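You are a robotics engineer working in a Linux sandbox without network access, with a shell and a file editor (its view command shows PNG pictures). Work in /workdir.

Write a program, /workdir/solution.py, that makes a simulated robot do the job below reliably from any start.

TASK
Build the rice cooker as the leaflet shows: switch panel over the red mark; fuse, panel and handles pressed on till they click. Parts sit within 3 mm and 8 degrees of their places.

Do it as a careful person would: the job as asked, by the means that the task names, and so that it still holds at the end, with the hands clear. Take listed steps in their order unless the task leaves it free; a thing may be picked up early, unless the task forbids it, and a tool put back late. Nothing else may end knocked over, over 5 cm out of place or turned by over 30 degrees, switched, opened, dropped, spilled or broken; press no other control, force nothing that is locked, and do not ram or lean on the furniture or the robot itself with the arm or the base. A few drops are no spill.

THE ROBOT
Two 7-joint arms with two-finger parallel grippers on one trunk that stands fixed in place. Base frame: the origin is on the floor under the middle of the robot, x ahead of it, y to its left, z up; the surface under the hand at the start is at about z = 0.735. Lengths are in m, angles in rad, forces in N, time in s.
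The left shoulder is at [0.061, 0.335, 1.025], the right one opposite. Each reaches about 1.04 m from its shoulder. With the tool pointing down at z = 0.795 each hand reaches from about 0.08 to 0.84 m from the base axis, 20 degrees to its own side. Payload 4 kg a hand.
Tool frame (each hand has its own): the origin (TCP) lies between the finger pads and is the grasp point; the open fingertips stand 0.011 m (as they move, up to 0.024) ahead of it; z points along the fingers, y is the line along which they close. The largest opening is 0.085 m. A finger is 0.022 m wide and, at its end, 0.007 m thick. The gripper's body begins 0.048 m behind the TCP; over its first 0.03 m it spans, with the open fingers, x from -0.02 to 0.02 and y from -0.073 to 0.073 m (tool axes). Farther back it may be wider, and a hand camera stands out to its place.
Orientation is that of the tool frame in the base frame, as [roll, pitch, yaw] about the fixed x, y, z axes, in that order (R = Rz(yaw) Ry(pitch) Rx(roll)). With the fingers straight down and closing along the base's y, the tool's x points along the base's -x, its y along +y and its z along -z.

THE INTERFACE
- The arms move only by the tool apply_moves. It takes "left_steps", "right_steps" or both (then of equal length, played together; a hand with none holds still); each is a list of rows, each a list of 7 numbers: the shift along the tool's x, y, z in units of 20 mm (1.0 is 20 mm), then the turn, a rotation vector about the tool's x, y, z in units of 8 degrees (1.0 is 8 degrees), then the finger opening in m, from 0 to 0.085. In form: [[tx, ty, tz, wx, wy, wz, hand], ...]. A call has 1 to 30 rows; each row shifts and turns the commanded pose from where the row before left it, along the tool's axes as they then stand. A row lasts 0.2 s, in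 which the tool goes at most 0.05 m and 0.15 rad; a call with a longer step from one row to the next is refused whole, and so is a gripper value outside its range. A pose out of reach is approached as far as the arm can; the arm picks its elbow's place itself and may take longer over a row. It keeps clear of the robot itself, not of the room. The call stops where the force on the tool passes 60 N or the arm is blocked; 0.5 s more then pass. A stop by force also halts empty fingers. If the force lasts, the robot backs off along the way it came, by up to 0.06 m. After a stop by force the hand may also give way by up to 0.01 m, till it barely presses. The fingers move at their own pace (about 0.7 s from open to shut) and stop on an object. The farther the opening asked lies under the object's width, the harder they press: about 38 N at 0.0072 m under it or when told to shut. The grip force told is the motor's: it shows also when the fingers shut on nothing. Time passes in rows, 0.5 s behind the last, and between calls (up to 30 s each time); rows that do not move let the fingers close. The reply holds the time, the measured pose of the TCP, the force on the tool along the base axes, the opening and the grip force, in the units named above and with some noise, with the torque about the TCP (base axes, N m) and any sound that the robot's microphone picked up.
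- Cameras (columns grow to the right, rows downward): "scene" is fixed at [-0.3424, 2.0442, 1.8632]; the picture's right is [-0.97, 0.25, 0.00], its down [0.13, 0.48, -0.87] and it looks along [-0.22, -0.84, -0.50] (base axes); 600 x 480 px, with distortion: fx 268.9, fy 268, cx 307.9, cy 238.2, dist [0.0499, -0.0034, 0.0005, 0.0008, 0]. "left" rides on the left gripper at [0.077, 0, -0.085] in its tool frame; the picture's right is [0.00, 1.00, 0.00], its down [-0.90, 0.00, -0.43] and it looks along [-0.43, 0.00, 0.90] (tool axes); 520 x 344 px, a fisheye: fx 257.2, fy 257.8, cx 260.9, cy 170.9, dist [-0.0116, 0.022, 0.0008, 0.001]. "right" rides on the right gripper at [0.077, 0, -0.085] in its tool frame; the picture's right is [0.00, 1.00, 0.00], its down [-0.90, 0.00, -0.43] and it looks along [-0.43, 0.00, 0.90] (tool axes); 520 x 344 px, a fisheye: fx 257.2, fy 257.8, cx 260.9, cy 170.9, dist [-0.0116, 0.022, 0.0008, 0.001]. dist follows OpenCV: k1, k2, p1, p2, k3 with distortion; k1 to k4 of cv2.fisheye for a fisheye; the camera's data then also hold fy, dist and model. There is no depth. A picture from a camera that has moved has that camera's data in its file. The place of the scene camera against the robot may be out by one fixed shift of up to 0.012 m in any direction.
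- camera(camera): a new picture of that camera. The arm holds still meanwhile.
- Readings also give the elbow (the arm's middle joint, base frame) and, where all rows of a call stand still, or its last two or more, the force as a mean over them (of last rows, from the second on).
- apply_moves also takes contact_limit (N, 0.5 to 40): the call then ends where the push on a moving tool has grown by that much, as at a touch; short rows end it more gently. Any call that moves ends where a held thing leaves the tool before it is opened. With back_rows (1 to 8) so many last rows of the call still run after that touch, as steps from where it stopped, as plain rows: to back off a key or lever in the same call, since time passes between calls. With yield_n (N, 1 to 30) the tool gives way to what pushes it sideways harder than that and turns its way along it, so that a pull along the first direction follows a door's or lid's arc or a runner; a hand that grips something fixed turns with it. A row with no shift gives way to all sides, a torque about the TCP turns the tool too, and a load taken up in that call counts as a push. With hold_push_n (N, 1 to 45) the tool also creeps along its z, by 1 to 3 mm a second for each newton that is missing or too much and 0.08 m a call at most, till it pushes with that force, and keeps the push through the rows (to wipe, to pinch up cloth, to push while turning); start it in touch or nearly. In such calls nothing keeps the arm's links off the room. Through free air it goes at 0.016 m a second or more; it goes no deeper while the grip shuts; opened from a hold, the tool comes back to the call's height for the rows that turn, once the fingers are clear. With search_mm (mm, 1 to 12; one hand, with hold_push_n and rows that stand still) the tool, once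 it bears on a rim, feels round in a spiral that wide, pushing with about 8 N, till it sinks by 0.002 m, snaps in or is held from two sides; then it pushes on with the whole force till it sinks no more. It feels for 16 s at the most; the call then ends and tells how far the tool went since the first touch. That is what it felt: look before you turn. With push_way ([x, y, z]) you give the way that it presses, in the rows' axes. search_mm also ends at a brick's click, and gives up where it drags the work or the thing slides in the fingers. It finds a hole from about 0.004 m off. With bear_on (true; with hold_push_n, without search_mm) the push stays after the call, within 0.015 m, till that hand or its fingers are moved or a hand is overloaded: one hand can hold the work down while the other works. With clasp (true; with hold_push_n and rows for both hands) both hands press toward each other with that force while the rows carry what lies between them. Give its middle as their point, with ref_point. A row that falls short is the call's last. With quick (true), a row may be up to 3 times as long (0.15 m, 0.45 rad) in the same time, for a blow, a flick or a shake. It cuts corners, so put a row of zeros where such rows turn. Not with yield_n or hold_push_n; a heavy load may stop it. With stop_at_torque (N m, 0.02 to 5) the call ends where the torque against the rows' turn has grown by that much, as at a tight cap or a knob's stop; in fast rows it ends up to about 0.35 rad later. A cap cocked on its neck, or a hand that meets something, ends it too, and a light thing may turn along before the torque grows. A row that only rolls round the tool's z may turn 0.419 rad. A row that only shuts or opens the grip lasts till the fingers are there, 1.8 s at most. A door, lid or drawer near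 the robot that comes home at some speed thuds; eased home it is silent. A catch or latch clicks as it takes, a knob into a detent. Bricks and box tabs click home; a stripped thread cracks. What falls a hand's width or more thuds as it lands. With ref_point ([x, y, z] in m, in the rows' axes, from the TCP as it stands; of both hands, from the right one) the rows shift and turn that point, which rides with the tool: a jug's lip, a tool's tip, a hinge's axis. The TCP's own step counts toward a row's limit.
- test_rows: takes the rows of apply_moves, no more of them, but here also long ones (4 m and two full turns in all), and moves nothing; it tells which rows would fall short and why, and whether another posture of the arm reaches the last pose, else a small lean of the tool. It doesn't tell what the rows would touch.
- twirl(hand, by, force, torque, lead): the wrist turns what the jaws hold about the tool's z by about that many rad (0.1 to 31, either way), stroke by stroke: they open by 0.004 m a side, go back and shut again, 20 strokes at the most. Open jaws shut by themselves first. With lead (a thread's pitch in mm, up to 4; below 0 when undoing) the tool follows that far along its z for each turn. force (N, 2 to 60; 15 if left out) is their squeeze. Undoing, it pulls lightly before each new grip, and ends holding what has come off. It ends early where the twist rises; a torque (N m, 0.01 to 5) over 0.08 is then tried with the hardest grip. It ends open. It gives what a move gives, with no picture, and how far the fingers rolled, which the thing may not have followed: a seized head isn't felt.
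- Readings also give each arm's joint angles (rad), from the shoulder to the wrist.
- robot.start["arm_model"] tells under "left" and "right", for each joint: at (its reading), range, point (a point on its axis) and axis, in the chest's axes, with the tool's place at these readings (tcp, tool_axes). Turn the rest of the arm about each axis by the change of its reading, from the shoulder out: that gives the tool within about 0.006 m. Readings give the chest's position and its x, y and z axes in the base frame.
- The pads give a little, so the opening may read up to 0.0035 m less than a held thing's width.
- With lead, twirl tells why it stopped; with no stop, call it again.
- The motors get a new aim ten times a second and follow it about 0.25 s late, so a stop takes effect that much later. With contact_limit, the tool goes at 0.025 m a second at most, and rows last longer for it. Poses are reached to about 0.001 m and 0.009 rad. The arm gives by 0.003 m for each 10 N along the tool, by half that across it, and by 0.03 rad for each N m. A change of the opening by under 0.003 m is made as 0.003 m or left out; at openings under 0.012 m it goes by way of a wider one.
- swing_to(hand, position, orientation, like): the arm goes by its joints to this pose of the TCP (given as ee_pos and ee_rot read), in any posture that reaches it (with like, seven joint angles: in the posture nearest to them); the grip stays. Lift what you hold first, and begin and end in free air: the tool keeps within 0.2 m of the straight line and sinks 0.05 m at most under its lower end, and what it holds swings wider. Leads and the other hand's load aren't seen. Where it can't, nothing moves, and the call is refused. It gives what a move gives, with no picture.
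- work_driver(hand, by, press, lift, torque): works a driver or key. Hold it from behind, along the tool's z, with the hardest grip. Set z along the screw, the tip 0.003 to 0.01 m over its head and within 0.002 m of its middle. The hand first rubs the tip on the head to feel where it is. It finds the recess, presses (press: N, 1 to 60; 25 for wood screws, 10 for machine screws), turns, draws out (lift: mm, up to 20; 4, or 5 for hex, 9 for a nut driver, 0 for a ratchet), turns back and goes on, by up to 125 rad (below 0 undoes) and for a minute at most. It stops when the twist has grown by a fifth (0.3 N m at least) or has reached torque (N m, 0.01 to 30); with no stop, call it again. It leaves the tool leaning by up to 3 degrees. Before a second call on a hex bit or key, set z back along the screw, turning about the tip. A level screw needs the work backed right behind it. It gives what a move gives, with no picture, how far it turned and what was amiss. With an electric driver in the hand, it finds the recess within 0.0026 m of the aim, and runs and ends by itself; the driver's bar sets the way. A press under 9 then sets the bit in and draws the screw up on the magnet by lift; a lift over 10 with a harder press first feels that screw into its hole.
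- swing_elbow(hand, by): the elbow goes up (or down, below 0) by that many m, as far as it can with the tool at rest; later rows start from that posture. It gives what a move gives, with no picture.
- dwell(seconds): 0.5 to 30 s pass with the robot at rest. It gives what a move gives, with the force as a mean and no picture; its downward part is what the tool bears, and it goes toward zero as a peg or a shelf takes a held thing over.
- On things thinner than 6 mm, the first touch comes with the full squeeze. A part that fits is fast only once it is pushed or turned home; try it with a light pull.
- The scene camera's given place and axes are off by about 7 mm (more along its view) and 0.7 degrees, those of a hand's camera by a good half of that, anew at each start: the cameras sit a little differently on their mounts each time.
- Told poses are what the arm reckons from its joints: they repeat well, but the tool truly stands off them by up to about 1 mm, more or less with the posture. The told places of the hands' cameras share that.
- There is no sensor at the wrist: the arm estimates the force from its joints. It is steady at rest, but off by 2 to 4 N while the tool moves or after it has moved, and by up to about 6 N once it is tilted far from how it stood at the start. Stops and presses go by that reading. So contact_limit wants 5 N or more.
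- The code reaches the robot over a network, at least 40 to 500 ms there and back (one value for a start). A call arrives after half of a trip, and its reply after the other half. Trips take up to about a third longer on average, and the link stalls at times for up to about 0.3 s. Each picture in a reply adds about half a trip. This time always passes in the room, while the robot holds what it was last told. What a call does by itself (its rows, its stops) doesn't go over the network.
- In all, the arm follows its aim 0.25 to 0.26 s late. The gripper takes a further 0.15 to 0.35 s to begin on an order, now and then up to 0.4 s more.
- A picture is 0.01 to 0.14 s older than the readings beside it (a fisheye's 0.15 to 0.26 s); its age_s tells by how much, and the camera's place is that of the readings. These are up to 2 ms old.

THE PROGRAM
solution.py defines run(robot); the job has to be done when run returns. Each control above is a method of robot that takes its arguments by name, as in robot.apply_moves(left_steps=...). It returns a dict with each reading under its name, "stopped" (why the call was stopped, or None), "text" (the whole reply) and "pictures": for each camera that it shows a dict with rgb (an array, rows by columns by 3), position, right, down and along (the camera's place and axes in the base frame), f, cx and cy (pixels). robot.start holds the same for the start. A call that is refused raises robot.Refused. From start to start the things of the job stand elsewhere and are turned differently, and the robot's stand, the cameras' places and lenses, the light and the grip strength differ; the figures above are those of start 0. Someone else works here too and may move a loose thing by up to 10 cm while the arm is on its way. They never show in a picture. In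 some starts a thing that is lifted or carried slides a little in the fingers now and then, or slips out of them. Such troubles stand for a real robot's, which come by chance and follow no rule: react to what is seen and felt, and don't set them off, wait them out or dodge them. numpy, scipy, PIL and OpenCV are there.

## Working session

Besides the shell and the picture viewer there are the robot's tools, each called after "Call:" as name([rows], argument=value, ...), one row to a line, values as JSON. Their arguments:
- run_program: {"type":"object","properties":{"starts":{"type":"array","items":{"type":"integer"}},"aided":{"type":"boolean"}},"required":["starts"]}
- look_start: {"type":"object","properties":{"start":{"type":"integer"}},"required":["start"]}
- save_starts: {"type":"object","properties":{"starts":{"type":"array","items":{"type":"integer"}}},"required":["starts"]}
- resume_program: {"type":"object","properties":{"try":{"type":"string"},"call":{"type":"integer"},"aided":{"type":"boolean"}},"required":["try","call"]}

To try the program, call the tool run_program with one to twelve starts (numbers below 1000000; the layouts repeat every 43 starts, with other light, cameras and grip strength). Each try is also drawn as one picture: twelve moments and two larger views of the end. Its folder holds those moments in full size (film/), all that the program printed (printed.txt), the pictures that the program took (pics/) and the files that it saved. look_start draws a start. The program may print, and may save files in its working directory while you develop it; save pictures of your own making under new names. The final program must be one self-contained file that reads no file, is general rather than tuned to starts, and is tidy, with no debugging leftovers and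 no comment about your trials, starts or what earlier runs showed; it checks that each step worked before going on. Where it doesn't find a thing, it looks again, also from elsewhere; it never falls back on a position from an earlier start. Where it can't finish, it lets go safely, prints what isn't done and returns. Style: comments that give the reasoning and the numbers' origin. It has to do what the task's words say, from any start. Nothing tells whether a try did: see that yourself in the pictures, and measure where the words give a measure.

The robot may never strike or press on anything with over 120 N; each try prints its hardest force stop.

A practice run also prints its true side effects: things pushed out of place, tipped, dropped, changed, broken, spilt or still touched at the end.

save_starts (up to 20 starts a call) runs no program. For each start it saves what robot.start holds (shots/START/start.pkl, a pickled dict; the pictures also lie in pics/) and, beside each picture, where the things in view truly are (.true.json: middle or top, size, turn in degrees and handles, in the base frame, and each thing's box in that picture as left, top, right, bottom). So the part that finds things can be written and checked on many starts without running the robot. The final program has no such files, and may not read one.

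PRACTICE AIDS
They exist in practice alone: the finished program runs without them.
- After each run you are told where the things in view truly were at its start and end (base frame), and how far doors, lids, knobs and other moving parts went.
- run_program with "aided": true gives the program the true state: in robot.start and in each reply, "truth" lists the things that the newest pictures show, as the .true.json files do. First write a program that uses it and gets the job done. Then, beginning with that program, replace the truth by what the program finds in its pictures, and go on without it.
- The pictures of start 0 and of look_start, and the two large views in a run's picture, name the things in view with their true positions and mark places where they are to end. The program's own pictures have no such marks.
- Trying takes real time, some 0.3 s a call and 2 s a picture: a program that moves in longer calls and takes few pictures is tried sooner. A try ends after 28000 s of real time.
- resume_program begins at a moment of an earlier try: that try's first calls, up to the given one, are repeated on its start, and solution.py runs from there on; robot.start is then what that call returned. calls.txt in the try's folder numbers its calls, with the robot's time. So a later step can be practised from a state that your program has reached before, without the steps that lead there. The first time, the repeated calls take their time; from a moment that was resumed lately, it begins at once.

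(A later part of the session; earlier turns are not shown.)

```bash
cd /workdir && cat src/p3_arm.py
```

```text
# ---------------------------------------------------------------- arms

OPEN = 85 * MM
STRETCH = 0.725         # shoulder to wrist: 10 mm short of a straight arm
FOLDED = 0.315          # the same with the elbow 0.2 rad short of its limit
PACE, TURNING = 45 * MM, 0.14                 # a row may take 50 mm and 0.15 rad
TOUCH = 6               # N: the least contact that the arm tells from its own motion
FINGERS_DOWN = np.diag([-1.0, 1, -1])


def tool_axes(heading, lean=(0, 0, 0)):
    """Fingers down with the camera facing along the heading, then leant by a level turn."""
    return turn(lean) @ turn(heading * Z) @ FINGERS_DOWN


def heading_and_lean(pose):
    hinge = np.cross(-Z, pose[:3, 2])
    lean = unit(hinge) * np.arctan2(np.linalg.norm(hinge), -pose[2, 2])
    level = turn(-lean) @ pose[:3, :3] @ FINGERS_DOWN
    return np.arctan2(level[1, 0], level[0, 0]), lean


def glide(start, end, laps=0, pace=PACE):
    """Poses, one a row, on the straight line; laps adds whole turns to the shortest turn."""
    (heading, lean), (last_heading, last_lean) = heading_and_lean(start), heading_and_lean(end)
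    swing = (last_heading - heading + np.pi) % (2 * np.pi) - np.pi + 2 * np.pi * laps
    shift, tip = end[:3, 3] - start[:3, 3], last_lean - lean
    count = 1 + int(max(np.linalg.norm(shift) / pace, (abs(swing) + np.linalg.norm(tip)) / TURNING))
    return [frame(start[:3, 3] + share * shift, tool_axes(heading + share * swing, lean + share * tip))
            for share in np.arange(1, count + 1) / count]


class Chain:
    """The joints of one arm, from the robot's own model of it."""

    def __init__(self, model, chest):
        self.zero, self.limits = np.array(model["at"]), np.array(model["range"])
        self.axes = unit(np.array(model["axis"]) @ chest[:3, :3].T)
        self.points = carry(chest, np.array(model["point"]))
        self.tool = chest @ frame(
            model["tcp"], Rotation.from_matrix(np.transpose(model["tool_axes"])).as_matrix())
        self.shoulder = self.points[1]
        self.upper_arm, self.forearm = np.linalg.norm(self.points[[3, 5]] - self.points[[1, 3]], axis=1)
        # A straight wrist loses a way of turning, so it keeps to the side that it is bent to.
        self.limits[5, int(self.zero[5] < 0)] = 0

    def forward(self, angles):
        """The tool's pose, and a point and the direction of each joint's axis."""
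        rotation, shift, points, axes = np.eye(3), np.zeros(3), [], []
        for axis, point, change in zip(self.axes, self.points, angles - self.zero):
            points.append(rotation @ point + shift)
            axes.append(rotation @ axis)
            rotation = rotation @ turn(axis * change)
            shift = points[-1] - rotation @ point
        return frame(shift, rotation) @ self.tool, np.array(points), np.array(axes)

    def follow(self, angles, poses, spare):
        """The joint angles and elbow places on the way through these poses, or None where a
        joint gets nearer to its limit than spare. Like the robot, it moves the joints least."""
        least = np.minimum(self.limits[:, 0] + spare, angles - 0.01)
        most = np.maximum(self.limits[:, 1] - spare, angles + 0.01)
        elbows = []
        for pose in poses:
            for _ in range(2):
                tool, points, axes = self.forward(angles)
                miss = np.r_[pose[:3, 3] - tool[:3, 3],
                             cv2.Rodrigues(pose[:3, :3] @ tool[:3, :3].T)[0][:, 0]]
                rates = np.c_[np.cross(axes, tool[:3, 3] - points), axes]
                angles = angles + rates @ np.linalg.solve(rates.T @ rates + 1e-4 * np.eye(6), miss)
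            if np.any(angles < least) or np.any(angles > most):
                return None
            elbows.append(points[3])
        return angles, np.array(elbows)

    def wrist(self, poses):
        """The way from the shoulder to the wrist."""
        return poses[..., :3, 3] - WRIST * poses[..., :3, 2] - self.shoulder

    def leeway(self, poses):
        """How far the arm, elbow up, is from too straight or too folded at each of these poses.
        The wrist's bend has to lie between 0.3 and 1.85 rad; a radian of it counts as 0.15 m."""
        along, length = unit(self.wrist(poses)), np.linalg.norm(self.wrist(poses), axis=-1)
        droop = np.arccos(np.clip((self.forearm ** 2 + length ** 2 - self.upper_arm ** 2)
                                  / (2 * self.forearm * length), -1, 1))[..., None]
        forearm = np.cos(droop) * along - np.sin(droop) * unit(Z - along * along[..., 2:])
        bend = np.arccos(np.clip((forearm * poses[..., :3, 2]).sum(-1), -1, 1))
        return np.min([STRETCH - length, length - FOLDED, 0.15 * (bend - 0.3), 0.15 * (1.85 - bend)], axis=0)

    def drawn_in(self, pose):
        """The pose, shifted level toward the shoulder as far as is needed to reach it."""
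        out = self.wrist(pose)
        excess = np.linalg.norm(out[:2]) - np.sqrt(max(STRETCH ** 2 - out[2] ** 2, 0))
        return frame(-max(excess, 0) * unit(out * (1, 1, 0))) @ pose


class Hand:
    """One arm with its gripper and camera."""

    def __init__(self, robot, side):
        self.robot, self.side, self.eye = robot, side, Eye()
        start = robot.start
        self.chain = Chain(start["arm_model"][side],
                           frame(start["chest position"], np.transpose(start["chest axes"])))
        # What it carries, that thing's pose in the tool, its width there, and where it was taken.
        self.load = self.hold = self.width = self.origin = None
        self.clicked = False
        self.read(start)
        self.aim, self.asked = self.pose, OPEN
        self.shot = Shot(start["pictures"][side], self.eye, OPEN)

    def read(self, reply):
        def own(name):
            return np.array(reply[f"{self.side}_{name}"])

        self.pose = frame(own("ee_pos"), Rotation.from_euler("xyz", own("ee_rot")).as_matrix())
        self.angles, self.opening, self.stopped = own("joint angles"), float(own("opening")), reply["stopped"]
        self.clicked |= any(sound in reply.get("heard", "") for sound in ("snap", "click"))
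        if self.load:
            self.load.pose = self.pose @ self.hold

    def _send(self, poses, **options):
        """One call that goes through the poses, one a row."""
        rows = []
        for before, after in zip([self.aim] + poses, poses):
            step = inverse(before) @ after
            rows.append([*(step[:3, 3] / (20 * MM)).tolist(),
                         *(turn_vector(step[:3, :3]) / (8 * DEG)).tolist(), float(self.asked)])
        self.read(self.robot.apply_moves(**{f"{self.side}_steps": rows}, **options))
        self.aim = self.pose if self.stopped else poses[-1]
        if self.load and not self.holds():                # a grip that has given way may take again
            self.opening = float(self.robot.dwell(seconds=2)[f"{self.side}_opening"])
        if self.load and not self.holds():
            raise Trouble(f"the {self.load.kind.name} has slipped out of the fingers")

    def holds(self):
        """Whether the fingers stand as far apart as their load is wide."""
        return abs(self.opening - self.width) < 3 * MM

    def play(self, poses):
        """Go through the poses in free air."""
        for first in range(0, len(poses), 30):
            self._send(poses[first:first + 30])
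            if self.stopped:
                raise Trouble(f"the {self.side} hand was {self.stopped}")
            # Rows count from the commanded pose, which the arm trails by up to 0.5 mm. So the
            # aim is kept by reckoning, and only drawn toward the readings.
            trail = self.pose[:3, 3] - self.aim[:3, 3]
            trust = 1 if np.linalg.norm(trail) > 1.5 * MM else 0.25
            twist = turn_vector(self.pose[:3, :3] @ self.aim[:3, :3].T)
            self.aim = nudged(self.aim, trust * np.r_[trail, twist], np.eye(3), self.aim[:3, 3])

    def ease_to(self, pose, pace=8 * MM):
        """A slow straight move with two rows of rest, that ends within 0.3 mm."""
        self.play(glide(self.aim, pose, pace=pace) + [pose, pose])

    def sink_to(self, height, pace):
        """Go straight down to this height, or to the first touch; it ends without pressing.
        Feeling moves come out up to 5 % long or short, so each stretch starts from the reading."""
        line = self.aim
        while True:
            poses = glide(self.aim, raised(line, height - line[2, 3]), pace=pace)
            self._send(poses[:30], contact_limit=TOUCH)
            self.aim = raised(line, self.pose[2, 3] - line[2, 3])
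            if self.stopped:
                return
            if len(poses) <= 30:
                break
        if self.pose[2, 3] > height + MM:
            self._send([raised(self.aim, self.pose[2, 3] - height - 0.5 * MM)])
            self.aim = raised(line, self.pose[2, 3] - line[2, 3])

    def push(self, force, **search):
        """Press straight down with this force for some seconds; the push ends with the call."""
        self._send([self.aim] * 8, hold_push_n=force, push_way=(-self.aim[2, :3]).tolist(), **search)
        self.aim = self.pose

    def grip(self, opening):
        self.asked = np.clip(opening, 0, OPEN)
        self._send([self.aim] * 2)

    def lift_elbow(self):
        """The elbow creeps sideways from move to move; at its highest it is clear of the wall."""
        elbow, wrist = self.chain.forward(self.angles)[1][[3, 5]] - self.chain.shoulder
        if abs(elbow @ unit(np.cross(wrist, Z))) > 60 * MM:
            self.read(self.robot.swing_elbow(hand=self.side, by=0.2))
            self.aim = self.pose

    def look(self):
        self.shot = Shot(self.robot.camera(camera=self.side)["pictures"][self.side], self.eye, self.opening)
        return self.shot
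```

```bash
cd /workdir && cat src/p4_plan.py
```

```text
# ---------------------------------------------------------------- ways through the room

WIDE_BERTH = 18 * MM    # kept from everything on the way over the bench
SPARE = 0.2             # rad that a plan leaves each joint short of its limit
OVER_ALL = 140 * MM     # the tool point's height at which the fingers clear the shell by as much


class Bench:
    """All that is known to stand on and around the bench."""

    def __init__(self, hands):
        self.hands, self.furniture, self.things = hands, [], []
        self.mat = self.corners = None                    # the mat's pose, and the area to search

    def furnish(self, mat):
        self.mat, self.corners = mat, mat[:2, 3] + np.array([(-0.38, -0.38), (0.22, 0.38)])
        self.furniture = [Thing(WALL, mat), Thing(NEXT_PLACE, mat), Thing(LEAFLET, mat @ LEAFLET_ON_MAT)]

    def besides(self, *things):
        return [thing for thing in self.things if thing not in things]

    def above(self, x, y, z, heading):
        """A pose of the tool over the mat; from its middle in mm, heading in degrees."""
        return self.mat @ frame(np.array([x, y, z]) * MM, tool_axes(heading * DEG))

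    def home(self, hand):
        """Where a hand waits while the other one works: aside, but far enough out that the
        upper arm does not stand upright, where the shoulder's joints line up."""
        return self.above(-200, 520, 170, -90) if hand.side == "left" else self.above(-225, -250, 170, 90)

    def gap(self, hand, poses, balls, ignore=None):
        """The least distance (up to 30 mm) of these balls, riding on the tool, from anything."""
        poses = np.array(poses)
        points = (balls[:, :3] @ poses[:, :3, :3].transpose(0, 2, 1) + poses[:, None, :3, 3]).reshape(-1, 3)
        radii = np.tile(balls[:, 3], len(poses))
        idle = [Thing(IDLE_HAND, frame(self.home(other)[:3, 3])) for other in self.hands if other is not hand]
        least = min(30 * MM, (points[:, 2] - radii).min() - BENCH_Z)
        for thing in self.besides(ignore) + self.furniture + idle:
            local = carry(inverse(thing.pose), points)
            near = np.maximum(thing.kind.low - local, local - thing.kind.high).max(1) - radii < least
            if near.any():
                # Parts may stand close to the wall, which is drawn 10 mm too near: it needs less berth.
                least = min(least, (thing.distance(points[near]) - radii[near]).min() * (6 if thing.kind is WALL else 1))
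        return least

    def follow(self, hand, angles, poses, spare):
        """The joint angles after these poses, or None if a joint or the wall is in the way."""
        if np.linalg.norm(hand.chain.wrist(np.array(poses)), axis=1).max() > STRETCH + 3 * MM:
            return None
        result = hand.chain.follow(angles, poses, spare)
        if result and self.furniture[0].distance(result[1]).min() > 70 * MM:
            return result[0]
        return None

    def way(self, hand, start, angles, goal, opening, load=None, hold=None, spare=SPARE, berth=WIDE_BERTH):
        """Legs (up, over, down) as low as is safe, and the joint angles at their end; or None."""
        balls = hand_balls(opening)
        if load:
            balls = np.vstack([balls, np.c_[carry(hold, load.kind.skin), np.zeros(len(load.kind.skin))]])

        def clear(first, last, laps, margin):
            return self.gap(hand, [first] + glide(first, last, laps, 12 * MM), balls, load) >= margin

        def over(pose, level):
            """The pose at that level, drawn into reach and away from the wall."""
            pose = hand.chain.drawn_in(raised(pose, max(level - pose[2, 3], 0)))
            room = (self.furniture[0].distance(carry(pose, balls[:, :3])) - balls[:, 3]).min()
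            return frame(max(4 * MM - room, 0) * self.mat[:3, 1]) @ pose

        tight = min(0.5 * MM, self.gap(hand, [start, goal], balls, load) - 0.5 * MM)
        # A load is carried low, where a slip does least harm. An empty hand goes over the tallest
        # part, since someone may have moved it.
        lowest = min(start[2, 3], goal[2, 3]) if load else BENCH_Z + OVER_ALL
        for laps in (0, 1, -1):
            if self.follow(hand, angles, [*map(hand.chain.drawn_in, glide(start, goal, laps))], spare) is None:
                continue
            for level in np.arange(lowest, BENCH_Z + 0.36, 15 * MM):
                first, last = over(start, level), over(goal, level)
                if not (clear(first, last, laps, berth) and clear(start, first, 0, tight)
                        and clear(last, goal, 0, tight)):
                    continue
                legs = [glide(start, first), [*map(hand.chain.drawn_in, glide(first, last, laps))],
                        glide(last, goal)]
                legs = [leg for leg, before in zip(legs, (start, first, last))
                        if not np.allclose(leg[-1], before, atol=1e-4)]
                end = self.follow(hand, angles, sum(legs, [start]), spare)
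                if end is not None:
                    return legs, end
        return None


# ---------------------------------------------------------------- choosing hand and grip

ROOMY = 1.5             # the crowding of a hand that has 3.5 mm of room
HOVER = 45 * MM         # from this far above its grip the hand looks at a part once more
Grip = namedtuple("Grip", "pose width opening cost")      # pose: the tool's, in the part's frame
Move = namedtuple("Move", "thing hand grip goal")
TURNED = [np.eye(3), ON_SIDE, ON_SIDE.T, ON_SIDE @ ON_SIDE]       # the rests that a part is turned to


def up_of(pose):
    """Which of its own axes points up."""
    axis = np.abs(pose[2, :3]).argmax()
    return tuple(np.sign(pose[2, axis]) * np.eye(3)[axis] + 0)


def levelled(pose):
    """The axes of a part that leans on something, once it lies flat."""
    up = pose[:3, :3] @ up_of(pose)
    return turn(unit(np.cross(up, Z)) * np.arccos(min(up[2], 1))) @ pose[:3, :3]


def level_grips(kind, pinch, up):
    """Fingertip places, tool axes and costs for lifting a part and setting it down as it is.
    The hand leans only about the line along which the fingers close, so the pads stay flat."""
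    heights = kind.skin @ up
    for y, lean in itertools.product((pinch.direction, -pinch.direction), (0, 7, -7, 14, -14, 21, -21, 28, -28)):
        z = -np.cos(lean * DEG) * up - np.sin(lean * DEG) * np.cross(y, up)
        # The leaning pad's lower corner goes as deep as the bite allows.
        lowest = max(heights.max() - kind.bite, heights.min() + 1.5 * MM)
        depth = heights.max() - lowest - PAD * abs(np.sin(lean * DEG))
        if depth > 2.5 * MM:
            # The pad's middle line crosses the pinch half way down the gripped stretch.
            crossing = pinch.point + (heights.max() - depth / 2 - pinch.point @ up) * up
            yield crossing - z * depth / 2 / (z @ up), y, z, pinch.cost + abs(lean) / 20


def tipping_grips(kind, pinch, up, up_after):
    """The same for a quarter turn: the hand leans by about half of it at either end."""
    for y, lean in itertools.product((pinch.direction, -pinch.direction), (35, 40, 45, 50, 55)):
        z = -np.cos(lean * DEG) * up - np.sin(lean * DEG) * up_after
        lowest = [max((kind.skin @ axis).max() - 25 * MM, (kind.skin @ axis).min() + 1.5 * MM)
                  + PAD * abs(np.cross(y, z) @ axis) for axis in (up, up_after)]
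        yield np.linalg.solve([up, up_after, y], [*lowest, pinch.point @ y]), y, z, 0


@cache
def grips(kind, up, up_after):
    """The grips for lifting a part with one of its axes up and setting it down with the same
    or the next one up."""
    up, up_after, found = np.array(up), np.array(up_after), []
    for pinch in kind.pinches:
        slant = max(abs(pinch.direction @ up), abs(pinch.direction @ up_after))
        if pinch.cost and abs((pinch.point - kind.middle) @ up) > 4.5 * MM:
            continue
        if slant < 0.1 and up @ up_after > 0.5:
            options = level_grips(kind, pinch, up)
        elif slant < 0.1 and up @ up_after > -0.5 and not pinch.cost:
            options = tipping_grips(kind, pinch, up, up_after)
        elif kind is POT and up @ Z > 0.5 < up_after @ Z:
            z = unit(np.cross(pinch.direction, np.cross(pinch.direction, Z)))
            options = [(pinch.point, side * pinch.direction, z, 0) for side in (1, -1)]
        else:
            continue
        opening = min(pinch.width + kind.spare, OPEN)
        balls = hand_balls(opening)
        for tip, y, z, cost in options:
            pose = frame(tip - tip_ahead(pinch.width) * z, np.array([np.cross(y, z), y, z]).T)
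            if (kind.distance(carry(pose, balls[:, :3])) - balls[:, 3]).min() > 1 * MM:
                found.append(Grip(pose, pinch.width, opening, cost))
    return found


@contextmanager
def supposing(thing, pose):
    """For planning: the thing stands at this pose meanwhile."""
    before, thing.pose = thing.pose, pose
    try:
        yield
    finally:
        thing.pose = before


class Planner:
    def __init__(self, bench):
        self.bench = bench

    def crowding(self, hand, thing, pose, opening):
        """The cost of bringing the fingers straight down to this pose: nil with 8 mm of room."""
        balls = hand_balls(opening)
        if self.bench.gap(hand, [pose], balls, thing) < 0.5 * MM:
            return np.inf
        gap = self.bench.gap(hand, [raised(pose, h * MM) for h in (6, 14, 24, 34, 45, 60, 80)], balls, thing)
        return np.inf if gap < 1.5 * MM else max(8 * MM - gap, 0) / (3 * MM)

    def blindness(self, thing, pose, grip):
        """The cost of a grip over which the camera cannot see a small part at this pose."""
        camera = carry(raised(pose @ grip.pose, HOVER), CAMERA)
        line = carry(pose, thing.kind.middle) - camera
        run = min(other.hit(camera, unit(line)[None])[0] for other in self.bench.besides(thing))
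        # The last 12 mm may pass through the pin or the blade that takes the part.
        return 3 * (thing.kind not in LARGE and run < np.linalg.norm(line) - 12 * MM)

    def strain(self, hand, poses, hover):
        """The cost of the arm's posture over each of these poses: nil with 40 mm of leeway."""
        leeway = np.minimum(hand.chain.leeway(poses), hand.chain.leeway(raised(poses, hover)))
        return np.where(leeway > 4 * MM, np.maximum(1 - leeway / (40 * MM), 0), np.inf)

    def liftable(self, thing, crowded=np.inf):
        """Whether a hand gets at the thing where it lies, less crowded than that."""
        up = up_of(thing.pose)
        return any(self.strain(hand, thing.pose @ grip.pose, HOVER) < np.inf
                   and self.crowding(hand, thing, thing.pose @ grip.pose, grip.opening) < crowded
                   for grip in grips(thing.kind, up, up) for hand in self.bench.hands)

    def visit(self, hand, start, angles, end, hover, *held):
        """The joint angles after going over this pose, down to it and up again; or None."""
        above = raised(end, hover)
        way = self.bench.way(hand, start, angles, above, *held)
        return way and self.bench.follow(hand, way[1], glide(above, end) + glide(end, above), SPARE)

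    def moves(self, thing, goals, hover=HOVER, extra=0):
        """The moves that bring the thing to one of the goals in one grip: the best for each goal,
        the cheapest first. Room and joints are checked only for those that come to the top.
        The goals have the same side up; extra is what each costs of itself."""
        options = grips(thing.kind, up_of(thing.pose), up_of(goals[0]))
        if not options:
            return
        picks = thing.pose @ np.array([grip.pose for grip in options])
        puts = np.array(goals)[:, None] @ np.array([grip.pose for grip in options])
        swings = np.array([apart(thing.pose, goal)[1] for goal in goals])
        queue = []
        for side, hand in enumerate(self.bench.hands):
            costs = ((0.2 * swings + extra)[:, None] + self.strain(hand, puts, hover) + self.strain(hand, picks, HOVER)
                     + [grip.cost + 0.1 * apart(hand.aim, pick)[1] for grip, pick in zip(options, picks)])
            queue += [(costs[goal, grip], False, side, goal, grip) for goal, grip in np.argwhere(costs < np.inf)]
        heapq.heapify(queue)

        @cache
        def pick_crowding(hand, grip):
            return self.crowding(hand, thing, picks[grip], options[grip].opening)

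        @cache
        def lifted(hand, grip):
            return self.visit(hand, hand.aim, hand.angles, picks[grip], HOVER, options[grip].opening)

        done, failures = set(), 0
        while queue and failures < 40:
            cost, checked, side, goal, grip = heapq.heappop(queue)
            hand, put, width = self.bench.hands[side], puts[goal, grip], options[grip].width
            if goal in done or pick_crowding(hand, grip) == np.inf:
                continue
            if not checked:
                cost += pick_crowding(hand, grip) + self.crowding(hand, thing, put, width + thing.kind.release)
                cost += sum(self.blindness(thing, pose, options[grip]) for pose in (thing.pose, goals[goal]))
                if cost < np.inf:
                    heapq.heappush(queue, (cost, True, side, goal, grip))
            elif lifted(hand, grip) is not None:
                angles = self.visit(hand, raised(picks[grip], HOVER), lifted(hand, grip), put, hover,
                                    width, thing, inverse(options[grip].pose))
                if angles is not None and self.bench.way(hand, raised(put, hover), angles, self.bench.home(hand), width):
                    done.add(goal)
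                    yield Move(thing, hand, options[grip], goals[goal])
                else:
                    failures += 1

    def free_spots(self, thing):
        """Places on the bench with room around them, best where both hands reach well."""
        grid = np.array(list(itertools.product(range(-260, 121, 20), range(-280, 301, 20), [10]))) * MM
        places = carry(self.bench.mat, grid)
        # The hands need 70 mm around the base for their work.
        room = np.min([np.linalg.norm((places - other.middle)[:, :2], axis=1) - other.kind.high[0]
                       - (70 * MM if other.kind is BASE and thing.kind in LARGE else 0)
                       if other.kind in LARGE else other.distance(places)
                       for other in self.bench.besides(thing) + self.bench.furniture], axis=0)
        room -= thing.kind.high[0] if thing.kind in LARGE else thing.kind.reach
        far = np.max([np.linalg.norm(places - hand.chain.shoulder, axis=1) for hand in self.bench.hands], axis=0)
        worth = np.minimum(room, 70 * MM) - 0.15 * far - 0.1 * np.linalg.norm(places - thing.middle, axis=1)
        spots = []
        for index in np.argsort(-worth):
            if room[index] > 12 * MM and all(np.linalg.norm(places[index, :2] - spot) > 70 * MM for spot in spots):
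                spots.append(places[index, :2])
        return spots[:8]

    def set_downs(self, thing, rest):
        """Moves that lay the thing on a free spot, resting as given."""
        headings = np.arange(0, 360, 30) * DEG
        goals = [resting(thing.kind, *spot, heading, rest) for spot in self.free_spots(thing) for heading in headings]
        return self.moves(thing, goals, extra=0.7 * (np.arange(len(goals)) // len(headings))) if goals else iter(())

    def chain(self, thing, seats, hover, shifts):
        """The first move of a chain that seats the thing: quarter turns until it is the right way
        up, with so many plain shifts among them, and then the move to the seat. Or None."""
        def turns_left(axes):
            return min(1 - np.dot(up_of(axes), up_of(seat)) for seat in seats)

        start = thing.pose
        if turns_left(start) == 0 and shifts == 0:
            return next(self.moves(thing, [seat for seat in seats if up_of(seat) == up_of(start)], hover), None)
        options = [(rest, shifts) for rest in TURNED if turns_left(rest) == turns_left(start) - 1]
        if shifts:
            options.insert(0, (levelled(start), shifts - 1))
        for rest, shifts_left in options:
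            for move in itertools.islice(self.set_downs(thing, rest), 14):
                with supposing(thing, move.goal):
                    if self.chain(thing, seats, hover, shifts_left):
                        return move
        return None

    def clearing(self, thing):
        """A move that takes a loose neighbour out of the way of a thing that is hemmed in."""
        loose = [other for other in self.bench.besides(thing) if other.host is None and other.kind is not BASE]
        for other in sorted(loose, key=lambda other: other.distance(thing.middle[None])[0])[:4]:
            with supposing(other, raised(other.pose, -1)):
                if not self.liftable(thing):
                    continue
            for move in itertools.islice(self.set_downs(other, levelled(other.pose)), 40):
                with supposing(other, move.goal):
                    if self.liftable(thing, ROOMY):
                        return move
        return None

    def next_move(self, thing, seats, hover):
        liftable = self.liftable(thing)
        for shifts in range(3 if liftable else 0):
            move = self.chain(thing, seats, hover, shifts)
            if move:
                return move
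        move = None if liftable else self.clearing(thing)
        if move is None:
            raise Trouble(f"no grip brings the {thing.kind.name} to its seat")
        return move
```

```bash
cd /workdir && sed -n 1,310p src/p5_job.py
```

```text
# ---------------------------------------------------------------- the job

class Step:
    """A part's seat in the frame of its host, from how far above it is lined up, and how far it
    has to slide down by itself because the fingers cannot follow (all in mm)."""

    def __init__(self, kind, host, x=0, y=0, z=0, degrees=0, hover=28, drop=0, clicks=False):
        self.kind, self.host, self.clicks = kind, host, clicks
        self.seat = frame(np.array([x, y, z]) * MM, turn(degrees * DEG * Z))
        self.hover, self.drop = hover * MM, drop * MM


# The order of the leaflet.
STEPS = [
    *[Step(POST, BASE, *pin, 8) for pin in PIN_CIRCLE],
    Step(FUSE, BASE, *SOCKET, 8, clicks=True),
    Step(LEVER, BASE, z=8, hover=32),
    Step(SPRING, BASE, z=16),
    Step(PLATE, BASE, z=19.7),
    Step(SENSOR, BASE, z=28, drop=5),
    Step(SHELL, BASE, z=16, hover=40),
    *[Step(HANDLE, SHELL, side * SIDE_BLADE, 0, SIDE_LEDGE + 2.3, 90, clicks=True) for side in (1, -1)],
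    Step(PANEL, SHELL, 0, -FRONT_BLADE, FRONT_LEDGE + 2, hover=32, clicks=True),
    Step(POT, SHELL, z=23, hover=90, drop=6),
    Step(LID, SHELL, z=105, hover=45),
]

# Where the right hand looks from (x and y from the mat's middle in mm, heading in degrees);
# the left hand does so in mirror image. Every part shows in three or more pictures of a round.
LOOKOUTS = [[(-140, -195, 90), (10, 5, 90), (-70, -45, 180), (10, -175, 270)],
            [(-200, -100, 140), (-40, -230, 170), (70, -90, 225), (-150, -20, 250)]]
GIVE = 0.9 * MM                               # of the pads, while they press a part on something
HOME = 4.2 * MM     # the arm backs off a touch by up to 3 mm; the shallowest seat is 6 mm deep
# Where a part is tried if it stays on the rim of its seat: along the tool's x and y, nearest
# first, in three rounds. The seats have 0.5 mm of play or more, so a grid of 0.9 mm finds them.
GRID = sorted((0.9 * MM * np.array([x, y]) for x in range(-3, 4) for y in range(-2, 3) if x * x + 2 * y * y < 10),
              key=np.linalg.norm)
TRIALS = [GRID[:1], GRID[:9], GRID[9:]]
# The task allows 3 mm. The errors of plate, shell, pot and lid add up, so each gets a quarter.
SEATED, CENTRED = 2.6 * MM, 0.75 * MM
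NEAR = 9 * MM                                 # a part that is nearer to its seat may be in it
HOST_DOUBT = np.r_[2 * MM, 2 * MM, 0, 0, 0, 1 * DEG]      # of the pose of the base or the shell
TRIES = 7                                     # for each step


def nearest_seat(thing, step, host):
    """Of the poses in which the thing sits right, the one nearest to its own; in the host's frame."""
    return min((step.seat @ alike for alike in step.kind.alike),
               key=lambda seat: apart(host.pose @ seat, thing.pose)[1])


class Job:
    def __init__(self, robot):
        self.left, self.right = self.hands = [Hand(robot, side) for side in ("left", "right")]
        self.bench = Bench(self.hands)
        self.planner = Planner(self.bench)
        self.rounds = 0                                   # of pictures of the whole bench
        self.handled = set()                              # the kinds that a hand has had hold of

    def all(self, kind):
        return [thing for thing in self.bench.things if thing.kind is kind]

    def the(self, kind):
        if not self.all(kind):
            raise Trouble(f"the {kind.name} is not in sight")
        return self.all(kind)[0]

    def around(self, thing):
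        return self.bench.besides(thing) + self.bench.furniture

    def steps_left(self):
        return [step for step in STEPS if not any(thing.step is step for thing in self.bench.things)]

    # ------------------------------------------------------------ getting about

    def travel(self, hand, goal):
        # The hand never stands just where the plan had it, so the margins may have to shrink.
        # Near a joint's limit the robot can still help itself with its elbow.
        for spare, berth in ((SPARE, WIDE_BERTH), (0.05, 12 * MM), (-0.3, 6 * MM)):
            way = self.bench.way(hand, hand.aim, hand.angles, goal, max(hand.asked, hand.opening),
                                 hand.load, hand.hold, spare, berth)
            if way:
                break
        else:
            raise Trouble(f"the {hand.side} hand has no clear way")
        for leg in way[0]:
            hand.play(leg)

    def park(self, hand):
        if apart(hand.aim, self.bench.home(hand))[0] > 10 * MM:
            self.travel(hand, self.bench.home(hand))

    def use(self, hand):
        """Only one hand is over the work at a time."""
        self.park(self.left if hand is self.right else self.right)

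    def approach(self, hand, goal, opening):
        """Bring an empty hand down to the goal, after a look from above, and take a picture."""
        self.use(hand)
        hand.asked = opening
        self.travel(hand, hand.chain.drawn_in(raised(goal, max(BENCH_Z + OVER_ALL - goal[2, 3], 0))))
        self.check_loose_things(hand.look())
        self.travel(hand, goal)
        hand.play([hand.aim] * 2)
        return hand.look()

    # ------------------------------------------------------------ looking over the bench

    def find_bench(self):
        """The blue mat tells where the work lies; the hands rise until they see enough of it."""
        for _ in range(3):
            mat = find_mat([hand.shot for hand in self.hands])
            if mat is not None:
                return self.bench.furnish(mat)
            for hand in self.hands:
                hand.ease_to(hand.chain.drawn_in(raised(hand.aim, 60 * MM)))
                hand.look()
        raise Trouble("the work mat is not in sight")

    def look_around(self):
        shots = []
        for hand, side in ((self.right, 1), (self.left, -1)):
            self.use(hand)
            hand.asked = OPEN
            for x, y, heading in LOOKOUTS[self.rounds % len(LOOKOUTS)]:
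                hand.lift_elbow()
                self.travel(hand, hand.chain.drawn_in(self.bench.above(x, side * y, 240, side * heading)))
                shots.append(hand.look())
        self.rounds += 1
        return shots

    def take_stock(self):
        """Look over the whole bench: forget what is no longer in its place, find what is missing.
        While something stays missing, more pictures are taken from elsewhere."""
        bench = self.bench
        if not bench.furniture:
            self.find_bench()
        shots = [hand.look() if self.rounds else hand.shot for hand in self.hands]
        for enough in (CERTAIN, CONVINCING):
            shots += self.look_around()
            if not bench.things:
                pads = [find_pads(hand.eye, shots) for hand in self.hands]
                for kind in LARGE:
                    bench.things += candidates(kind, 1, bench.corners, BENCH_Z, shots, self.around(None))
                calibrate(bench.things, shots, bench.furniture, pads)
                mat = find_mat(shots)
                bench.furnish(bench.mat if mat is None else mat)
            bench.things = [thing for thing in bench.things if self.still_there(thing, shots)]
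            for kind in COUNTS:
                if len(self.all(kind)) < COUNTS[kind]:
                    self.search(kind, shots, enough)
            if len(bench.things) == sum(COUNTS.values()):
                return

    def still_there(self, thing, shots):
        """What is built so far stays in the model. Its outermost part tells where it stands."""
        shots, others = nearest(shots, thing, 5), self.around(thing)
        if not (thing.host or any(other.host is thing for other in others)):
            fit = settle(thing, shots, others, 3 * MM, 3 * DEG)
            print("   still", thing.kind.name, np.round(fit, 2))  #dev
            return fit.share > CERTAIN
        if thing.kind is (SHELL if any(shell.host for shell in self.all(SHELL)) else BASE):
            before, shifts = thing.pose, np.linspace(-36, 36, 41) * MM
            fit = refit(thing, shots, others, HOST_DOUBT, {0: shifts, 1: shifts, 5: np.arange(-18, 19, 3) * DEG})
            note("still", thing, fit, before, shots[0])  #dev
            if thing.host:                                # it has taken the base along
                after, thing.pose = thing.pose, before
                thing.host.pose = after @ inverse(before) @ thing.host.pose
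        return True

    def landings(self, kind, shots):
        """Where a part may have come to lie if it was dropped over the work."""
        step, others = self.steps_left()[0], self.around(None)
        for other in others:
            corners = [other.middle[:2] - 0.1, other.middle[:2] + 0.1]
            if kind in LARGE and kind is step.kind and other.kind is step.host:
                yield from candidates(kind, 2, corners, (other.pose @ step.seat)[2, 3], shots, [])
            elif kind not in LARGE and other.kind in FLOORS:
                yield from candidates(kind, 2, corners, other.pose[2, 3] + FLOORS[other.kind], shots, others)

    def search(self, kind, shots, enough):
        """Find the missing parts of this kind: those that fit best, if they fit well enough."""
        others, step, dropped = self.around(None), self.steps_left()[0], kind in self.handled
        count = COUNTS[kind] - len(self.all(kind)) + (1 if kind in LARGE else 7 if self.rounds > 1 else 2)
        found = list(candidates(kind, count, self.bench.corners, BENCH_Z, shots, others))
        found += self.landings(kind, shots) if dropped else []
        seated = [Thing(kind, host.pose @ step.seat) for host in self.all(step.host)
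                  if dropped and kind is step.kind]
        shares = {thing: fit_found(thing, shots, others, dropped) for thing in found + seated}
        print("  search", kind.name, [(round(float(shares[t]), 2), *np.round(t.middle / MM).astype(int).tolist(), round(np.arccos(np.clip(t.pose[2, 2], -1, 1)) / DEG)) for t in sorted(shares, key=shares.get)[:-5:-1]]) if self.rounds > 1 else 0  #dev
        for thing in sorted(shares, key=shares.get, reverse=True):
            # What lies in or on the work overlaps it in the model, so it needs the better proof.
            if any(collide(thing, other) for other in self.bench.things):
                proven = ((thing in seated or kind in LARGE) and shares[thing] > CERTAIN
                          and has_colour(thing, shots, others))
            else:
                proven = shares[thing] > (CERTAIN if thing in seated else enough)
            if proven and len(self.all(kind)) < COUNTS[kind]:
                self.bench.things.append(thing)
                found_note(thing, shares[thing])  #dev

    def check_loose_things(self, shot):
        """Someone may have moved a part into the hand's way; it is then missing from its place."""
        seen = []  #dev
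        for thing in self.bench.things:
            points = carry(thing.pose, thing.kind.core)
            if (thing.host is None and np.linalg.norm(thing.middle - shot.place) < 0.25 + 2 * thing.kind.reach
                    and shot.shows(points, self.around(thing)).mean() > (0.4 if thing.kind in LARGE else 0.9)):
                with supposing(thing, thing.pose):
                    fit = refine([thing], [shot], self.around(thing), ON_BENCH / 2)
                seen.append(f"{thing.kind.name.split()[-1]} {fit.share:.2f}/{fit.count}")  #dev
                if fit.count > 30 and fit.share < CONVINCING / 2:
                    raise Trouble(f"the {thing.kind.name} is not where it was")
        print("  check", ", ".join(x for x in seen if float(x.split()[1][:4]) < 0.6), f"({len(seen)})")  #dev

    # ------------------------------------------------------------ looking closely

    def look_at(self, thing, normal):
        """A picture of a small thing's face with this normal, as close and as square as can be;
        or None. The hand stands beside the line of sight."""
        points = carry(thing.pose, thing.kind.skin)
        points = points[points @ normal > (points @ normal).max() - 2 * MM]
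        views = [(unit(np.r_[polar(1, bearing), slope]), bearing * DEG, distance * MM + thing.kind.reach)
                 for bearing in range(0, 360, 20) for slope in (0.85, 1.4) for distance in (115, 145, 180, 230)]
        hands = sorted(self.hands, key=lambda hand: np.linalg.norm(hand.aim[:3, 3] - thing.middle))
        for out, bearing, distance in sorted(views, key=lambda view: -view[0] @ normal / view[2]):
            for hand, twist, lean in itertools.product(hands, (45, -45, 85, -85), (15, 0)):
                axes = tool_axes(bearing + twist * DEG, lean * DEG * unit(np.cross(Z, out)))
                tool = frame(thing.middle + distance * out - axes @ CAMERA, axes)
                if (out @ normal > 0.45 and hand.chain.leeway(tool) > 0
                        and hand.shot.imagined_at(tool, OPEN).shows(points, self.around(thing)).mean() > 0.95
                        and self.bench.gap(hand, [tool], hand_balls(OPEN)) > 10 * MM
                        and self.bench.way(hand, hand.aim, hand.angles, tool, OPEN)):
                    return self.approach(hand, tool, OPEN)
        return None

    def look_down(self, thing, heading):
        """A picture from above with all of a large thing's rim in it; or None."""
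        for hand, aside in itertools.product((self.right, self.left), (0, 30, -30, 60, -60)):
            axes = tool_axes((heading + aside) * DEG)
            tool = frame(carry(thing.pose, thing.kind.high * Z) + axes @ (-20 * MM, 0, -90 * MM), axes)
            if hand.chain.leeway(tool) > 0 and self.bench.way(hand, hand.aim, hand.angles, tool, OPEN):
                return self.approach(hand, tool, OPEN)
        return None

    def read_faces(self, thing):
        """Look at a block from the sides that may bear its marks until it is clear how it lies.
        If it stays unclear, the likelier pose stands, and it is read again after its next move."""
        normals = [side * thing.pose[:3, :3] @ mark.normal for mark in thing.kind.marks for side in (1, -1)]
        sightings = []
        for normal in sorted(normals, key=lambda normal: (abs(normal[2]) > 0.5, normal[0])):
            shot = None if thing.faces_known else self.look_at(thing, normal)
            if shot:
                self.locate(thing, shot)
                sightings.append((shot, thing.middle))
                thing.faces_known = read_faces(thing, sightings, self.around(thing)) > 0.5
                print("  faces", thing.faces_known, faces_truth(thing))  #dev

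    def locate(self, thing, shot):
        """Fit a loose thing to a close picture."""
        before, others = thing.pose, self.around(thing)
        fit = settle(thing, [shot], others, 8 * MM, 8 * DEG)
        if apart(thing.pose, before)[0] > 5 * MM:         # the best fit may lie farther on
            fit = settle(thing, [shot], others, 12 * MM, 20 * DEG)
        note("loose", thing, fit, before, shot)  #dev
        if fit.count < PLENTY / 2:                        # a neighbour hides it
            thing.pose = before
        elif not borne_out(thing, fit, [shot], others):
            thing.pose = before
            raise Trouble(f"the {thing.kind.name} is not where it was")

    def refit_host(self, host, shot, screens=()):
        """Fit the part that takes the next one; it slides easily on the mat."""
        before, shifts = host.pose, np.linspace(-12, 12, 21) * MM
        fit = refit(host, [shot], [*self.around(host), *screens], HOST_DOUBT,
                    {0: shifts, 1: shifts, 5: np.linspace(-6, 6, 9) * DEG})
        note("host", host, fit, before, shot)  #dev
        if fit.share < CONVINCING or fit.count < PLENTY / 2:
            host.pose = before
            if fit.count > PLENTY:                        # else the load hides it
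                raise Trouble(f"the {host.kind.name} is not where it was")

    def refit_load(self, hand, shot):
        """A large or long load may have swung or slid in its grip. A small one is mostly hidden
        by the fingers, but they centre it."""
        thing, axes = hand.load, shot.tool[:3, :3]
        before = thing.pose = shot.tool @ hand.hold
        if thing.kind not in LARGE + [PANEL]:
            note("load", thing, refine([thing], [shot], self.around(thing), np.r_[0, 0.7 * MM, 0, 0, 0, 0.7 * DEG], axes, reaches=(3, 2, 1.5)), before, shot, axes)  #dev
            thing.pose = before  #dev
            return
        spans = {2: np.arange(-2, 11) * MM, 4: np.arange(-9, 10, 3) * DEG,
                 5: [0] if thing.kind.round else np.arange(-10, 11, 2) * DEG}
        doubt = np.r_[1.5 * MM, 1 * MM, 1.5 * MM, 2 * DEG, 2 * DEG, 1 * DEG]
        fit = refit(thing, [shot], self.around(thing), doubt, spans, axes)
        if fit.share < CERTAIN:                           # a wide swing about the fingertips
            thing.pose, swings = before, np.arange(-16, 17, 2) * DEG
            fit = refit(thing, [shot], self.around(thing), doubt, {2: spans[2], 3: swings, 4: swings[::2]},
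                        axes, carry(shot.tool, tip_ahead(hand.width) * Z))
        note("load", thing, fit, before, shot, axes)  #dev
        if fit.share < CONVINCING or fit.count < PLENTY / 2:
            thing.pose = before
            if fit.count >= PLENTY / 2:                   # else the fingers hide it
                raise Trouble(f"the {thing.kind.name} is not in the fingers as it was taken")
        hand.hold = inverse(shot.tool) @ thing.pose

    def slide(self, hand, shot):
        """How far the load seems to have slid down between the pads."""
```

```bash
cd /workdir && sed -n 310,600p src/p5_job.py
```

```text
        """How far the load seems to have slid down between the pads."""
        thing, held = hand.load, shot.tool @ hand.hold
        with supposing(thing, held):
            sweep(thing, [shot], self.around(thing), {2: np.arange(0, -thing.kind.bite - MM / 2, -MM)})
            print("  slide", round((held[2, 3] - thing.pose[2, 3]) / MM))  #dev
            return held[2, 3] - thing.pose[2, 3]

    def sits(self, thing, host, seat, shot):
        """Whether the picture shows the thing in its seat. Seen at a slant, a part that has stayed
        too high seems shifted as well. The spring's coils never give a clean outline."""
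        self.refit_host(host, shot)
        thing.pose = host.pose @ seat
        doubt = np.r_[2 * MM, 2 * MM, 0, 0, 0, 0 if thing.kind.round else 3 * DEG]
        shifts, swings = np.linspace(-6, 6, 11) * MM, np.linspace(-15, 15, 13) * DEG
        fit = refit(thing, [shot], self.around(thing), doubt,
                    {0: shifts, 1: shifts, 5: [0] if thing.kind.round else swings})
        note("seat", thing, fit, host.pose @ seat, shot)  #dev
        off, twist = apart(thing.pose, host.pose @ seat)
        return fit.share > (CONVINCING if thing.kind is SPRING else CERTAIN) and off < SEATED and twist < 5 * DEG

    # ------------------------------------------------------------ taking and giving

    def take(self, move):
        thing, hand, grip = move.thing, move.hand, move.grip
        self.locate(thing, self.approach(hand, raised(thing.pose @ grip.pose, HOVER), grip.opening))
        pick = thing.pose @ grip.pose
        if self.bench.gap(hand, [pick], hand_balls(grip.opening), thing) < -2 * MM:
            raise Trouble(f"the {thing.kind.name} lies too near its neighbour for this grip")
        hand.ease_to(raised(pick, 30 * MM))
        hand.sink_to(pick[2, 3], 3 * MM)
        if hand.pose[2, 3] > pick[2, 3] + 3.5 * MM:       # nearer, they have only grazed the bench
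            raise Trouble(f"the fingers met something over the {thing.kind.name}")
        self.handled.add(thing.kind)
        hand.grip(grip.width - 8 * MM)
        hand.width, hand.origin = grip.width, thing.pose
        if not hand.holds():
            raise Trouble(f"the fingers did not close on the {thing.kind.name}")
        hand.load, hand.hold = thing, inverse(hand.pose) @ raised(thing.pose, GIVE)
        hand.hold[1, 3] -= (hand.hold @ grip.pose)[1, 3]  # the fingers have centred it
        hand.ease_to(raised(pick, 20 * MM), 4 * MM)
        self.refit_load(hand, hand.look())

    def let_go(self, hand):
        thing, hand.load = hand.load, None
        hand.grip(hand.opening + thing.kind.release)
        closing = hand.aim[:3, 1]                         # the fingers rise along their pads
        hand.ease_to(frame(HOVER * unit(Z - closing * closing[2])) @ hand.aim)
        if self.bench.gap(hand, [hand.aim], hand_balls(OPEN), thing) > 5 * MM:
            hand.grip(OPEN)

    def lower(self, hand, goal):
        """Lower the load slowly, so that the parts' chamfers have time to guide it.
        Returns how far it stays above the goal."""
        height = (goal @ inverse(hand.hold))[2, 3]
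        hand.sink_to(height - GIVE, 1.1 * MM)
        print("  lower", round((hand.pose[2, 3] - height) / MM, 1), bool(hand.stopped))  #dev
        return hand.pose[2, 3] - height

    def set_down(self, hand, goal):
        thing = hand.load
        self.travel(hand, raised(goal @ inverse(hand.hold), HOVER))
        hand.play([hand.aim] * 2)
        self.refit_load(hand, hand.look())
        hand.ease_to(raised(goal @ inverse(hand.hold), 14 * MM))
        self.lower(hand, goal)
        self.let_go(hand)
        thing.pose = goal
        self.locate(thing, hand.look())

    def shift(self, move):
        tell(move, False)  #dev
        self.take(move)
        self.set_down(move.hand, move.goal)

    def insert(self, hand, step, host, seat):
        """Line the load up over its seat and lower it until it is home. The chamfers are too
        blunt to guide a gripped part, so where it stays on the rim it is lifted and tried aside."""
        def over_seat(height):
            return raised(host.pose @ seat @ inverse(hand.hold), step.drop + height)

        if step.kind is PANEL:      # it comes down 3 mm from the wall: if swung, its foot would catch the rim
            self.travel(hand, hand.chain.drawn_in(over_seat(SHELL.high[2] + WIDE_BERTH)))
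            hand.play([hand.aim] * 2)
            self.refit_load(hand, hand.look())
        self.travel(hand, over_seat(step.hover))
        hand.clicked = False
        for trials in TRIALS:
            hand.ease_to(over_seat(step.hover))
            shot = hand.look()
            self.refit_load(hand, shot)
            self.refit_host(host, shot)
            slide = 0 if trials is TRIALS[0] else self.slide(hand, shot)
            height = step.hover - 4 * MM
            for trial in trials:
                hand.ease_to(frame(hand.aim[:3, :2] @ trial * (1, 1, 0)) @ over_seat(height))
                left = self.lower(hand, raised(host.pose @ seat, step.drop))
                if left < HOME + slide or hand.clicked:
                    print("  trial", np.round(trial / MM, 1)) if trials is not TRIALS[0] else 0  #dev
                    return
                height = left + 3 * MM
                hand.ease_to(raised(hand.aim, 3 * MM), 3 * MM)
            hand.ease_to(raised(hand.aim, 7 * MM), 3 * MM)
        raise Trouble(f"the {step.kind.name} does not go into its seat")

    def press_home(self, hand):
        """Press ever harder until it clicks; such catches take up to 30 N."""
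        for force in (14, 18, 22, 27, 32, 38):
            if not hand.clicked:
                hand.push(force)
                print("  push", force, hand.clicked)  #dev
        if not hand.clicked:
            raise Trouble(f"the {hand.load.kind.name} does not click")

    def seat(self, move, step, host):
        tell(move, True)  #dev
        thing, hand = move.thing, move.hand
        seat = inverse(host.pose) @ raised(move.goal, -step.drop)
        if host.kind is SHELL:                            # once in the hand, the part hides its seat
            above = raised(move.goal @ move.grip.pose, HOVER)
            self.refit_host(host, self.approach(hand, above, move.grip.opening))
        self.take(move)
        self.insert(hand, step, host, seat)
        if step.clicks:
            self.press_home(hand)
        self.let_go(hand)
        thing.pose = host.pose @ seat
        if step.clicks:
            return True
        return self.sits(thing, host, seat, hand.look()) and step.kind not in (POT, LID)

    def shove(self, thing, way, length):
        """Push a seated thing this far with the side of the shut fingers."""
        def start():
            place = (radius - PAD - run_up) * way + (height + tip_ahead(0)) * Z
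            return frame(thing.pose[:3, 3] + place, tool_axes(heading))

        (radius, height), run_up, along = SHOVES[thing.kind], 6 * MM, np.arctan2(way[1], way[0])
        for heading, hand in itertools.product((along, along + np.pi), (self.right, self.left)):
            if self.planner.visit(hand, hand.aim, hand.angles, start(), HOVER, 0) is not None:
                self.refit_host(thing, self.approach(hand, raised(start(), HOVER), 0))
                hand.ease_to(raised(start(), HOVER))
                hand.sink_to(start()[2, 3], 3 * MM)
                if not hand.stopped:
                    hand.ease_to(frame((run_up + length) * way) @ start(), 1.5 * MM)
                    hand.ease_to(start())
                hand.ease_to(raised(start(), HOVER))
                return

    def offset(self, thing, guide):
        """The level way from the thing's axis to the guide's. It is taken from two opposite
        sides, so that the errors of the camera and of the model's heights cancel."""
        ways = []
        for heading in (90, -90):
            shot = self.look_down(thing, heading)
            if shot:
                self.refit_host(thing, shot)
                self.refit_host(guide, shot, [Thing(brim, other.pose) for kind, brim in BRIMS.items()
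                                              for other in self.all(kind)])
                ways.append((guide.pose - thing.pose)[:3, 3] * (1, 1, 0))
        if not ways:
            raise Trouble(f"the {thing.kind.name} cannot be seen from above")
        print("  centre", thing.kind.name, *np.round(np.array(ways)[:, :2] / MM, 1), np.round(np.mean(ways, axis=0)[:2] / MM, 1))  #dev
        return np.mean(ways, axis=0)

    def centre(self, thing, guide):
        """Push a thing that has play in its seat onto the guide's axis. Returns how far it stays off."""
        off, lost = self.offset(thing, guide), 0.5 * MM   # so much of a push goes into the arm's give
        for _ in range(4):
            if np.linalg.norm(off) > CENTRED:
                way = unit(off)
                self.shove(thing, way, np.linalg.norm(off) + lost)
                off = self.offset(thing, guide)
                lost = np.clip(lost + 0.6 * off @ way, -MM, 2.5 * MM)
        return np.linalg.norm(off)

    # ------------------------------------------------------------ the steps

    def make_way_for_shell(self, seat):
        """The shell in its seat may bar the way to a handle or the panel: fetch those forward now."""
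        for thing in self.all(HANDLE) + self.all(PANEL):
            self.read_faces(thing)
            for _ in range(3):
                with supposing(self.the(SHELL), seat):
                    if self.planner.liftable(thing, ROOMY):
                        break
                move = next(self.planner.set_downs(thing, levelled(thing.pose)), None) or self.planner.clearing(thing)
                if move:
                    self.shift(move)

    def mount(self, step):
        host = self.the(step.host)
        if step.kind is SHELL:
            self.make_way_for_shell(host.pose @ step.seat)
        loose = [thing for thing in self.all(step.kind) if thing.host is None]
        if not loose:
            raise Trouble(f"the {step.kind.name} is not in sight")
        thing = min(loose, key=lambda thing: np.linalg.norm(thing.middle - carry(host.pose, step.seat[:3, 3])))
        if step.kind is POT and apart(thing.pose, host.pose @ step.seat)[0] > NEAR:
            snapshot(self, step)  #dev
            self.centre(host, self.the(PLATE))            # the pot will hide the plate
        for _ in range(8):
            snapshot(self, step)  #dev
            if self.advance(thing, step, host):
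                thing.host, thing.step = host, step
                thing.pose = host.pose @ nearest_seat(thing, step, host)
                return
        raise Trouble(f"the {thing.kind.name} cannot be brought into position")

    def advance(self, thing, step, host):
        """Do the next thing that brings a part to its seat. Returns whether it is there."""
        for hand in self.hands:
            hand.lift_elbow()
        self.read_faces(thing)
        seat = nearest_seat(thing, step, host)
        off, twist = apart(thing.pose, host.pose @ seat)
        if off < NEAR and twist < 8 * DEG and abs(thing.pose[2, 2]) > np.cos(3 * DEG) and not step.clicks:
            if step.kind in (POT, LID):
                return self.centre(thing, host) < 2 * CENTRED
            # A second opinion, from elsewhere.
            shot = self.look_down(thing, 90) if step.kind in LARGE else self.look_at(thing, Z)
            if shot and self.sits(thing, host, seat, shot):
                return True
        seats = [raised(host.pose @ step.seat @ alike, step.drop) for alike in step.kind.alike]
        move = self.planner.next_move(thing, seats, step.hover)
        if any(move.goal is seat for seat in seats):
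            return self.seat(move, step, host)
        self.shift(move)
        return False

    def stand_clear(self, hand):
        """After a mishap: put back what the hand still holds, let go, and rise straight up."""
        thing, shut_on_something = hand.load, hand.opening > hand.asked + 2.5 * MM
        if thing and shut_on_something:
            put, hand.width = hand.origin @ inverse(hand.hold), hand.opening
            self.travel(hand, raised(put, HOVER))
            hand.sink_to(put[2, 3] - 3 * MM, 2 * MM)
            self.let_go(hand)
            thing.pose = hand.origin
        elif thing:
            self.bench.things.remove(thing)
            hand.load = None
        elif shut_on_something:
            hand.grip(hand.opening + 6 * MM)
        if hand.aim[2, 3] < BENCH_Z + OVER_ALL:
            hand.ease_to(hand.chain.drawn_in(raised(hand.aim, HOVER)))

    def build(self, mishaps):
        """Work through the leaflet. After a mishap the bench is looked over anew."""
        troubles, sure = Counter(), bool(self.bench.things)
        while self.steps_left() and troubles[self.steps_left()[0]] < TRIES:
            step = self.steps_left()[0]
            try:
                if not sure:
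                    for hand in self.hands:
                        self.stand_clear(hand)
                    self.take_stock()
                    sure = True
                else:
                    self.mount(step)
            except mishaps as mishap:
                print(f"{mishap}; looking again")
                troubles[step] += 1
                sure = False

    def withdraw(self, mishaps):
        """Leave the work with empty hands, well clear of it."""
        for hand in self.hands:
            with suppress(*mishaps):
                self.stand_clear(hand)
            if hand.load:                                 # no way back: set it down right here
                with suppress(*mishaps):
                    hand.sink_to(BENCH_Z, 2 * MM)
                    self.let_go(hand)
        for hand in sorted(self.hands, key=lambda hand: -hand.aim[2, 3]) if self.bench.furniture else []:
            with suppress(*mishaps):
                self.park(hand)


def run(robot):
    job, mishaps = Job(robot), (Trouble, robot.Refused)
    job.build(mishaps)
    job.withdraw(mishaps)
    left = [step.kind.name for step in job.steps_left()]
    print("Not mounted: " + ", ".join(left) if left else "The rice cooker is built.")
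```

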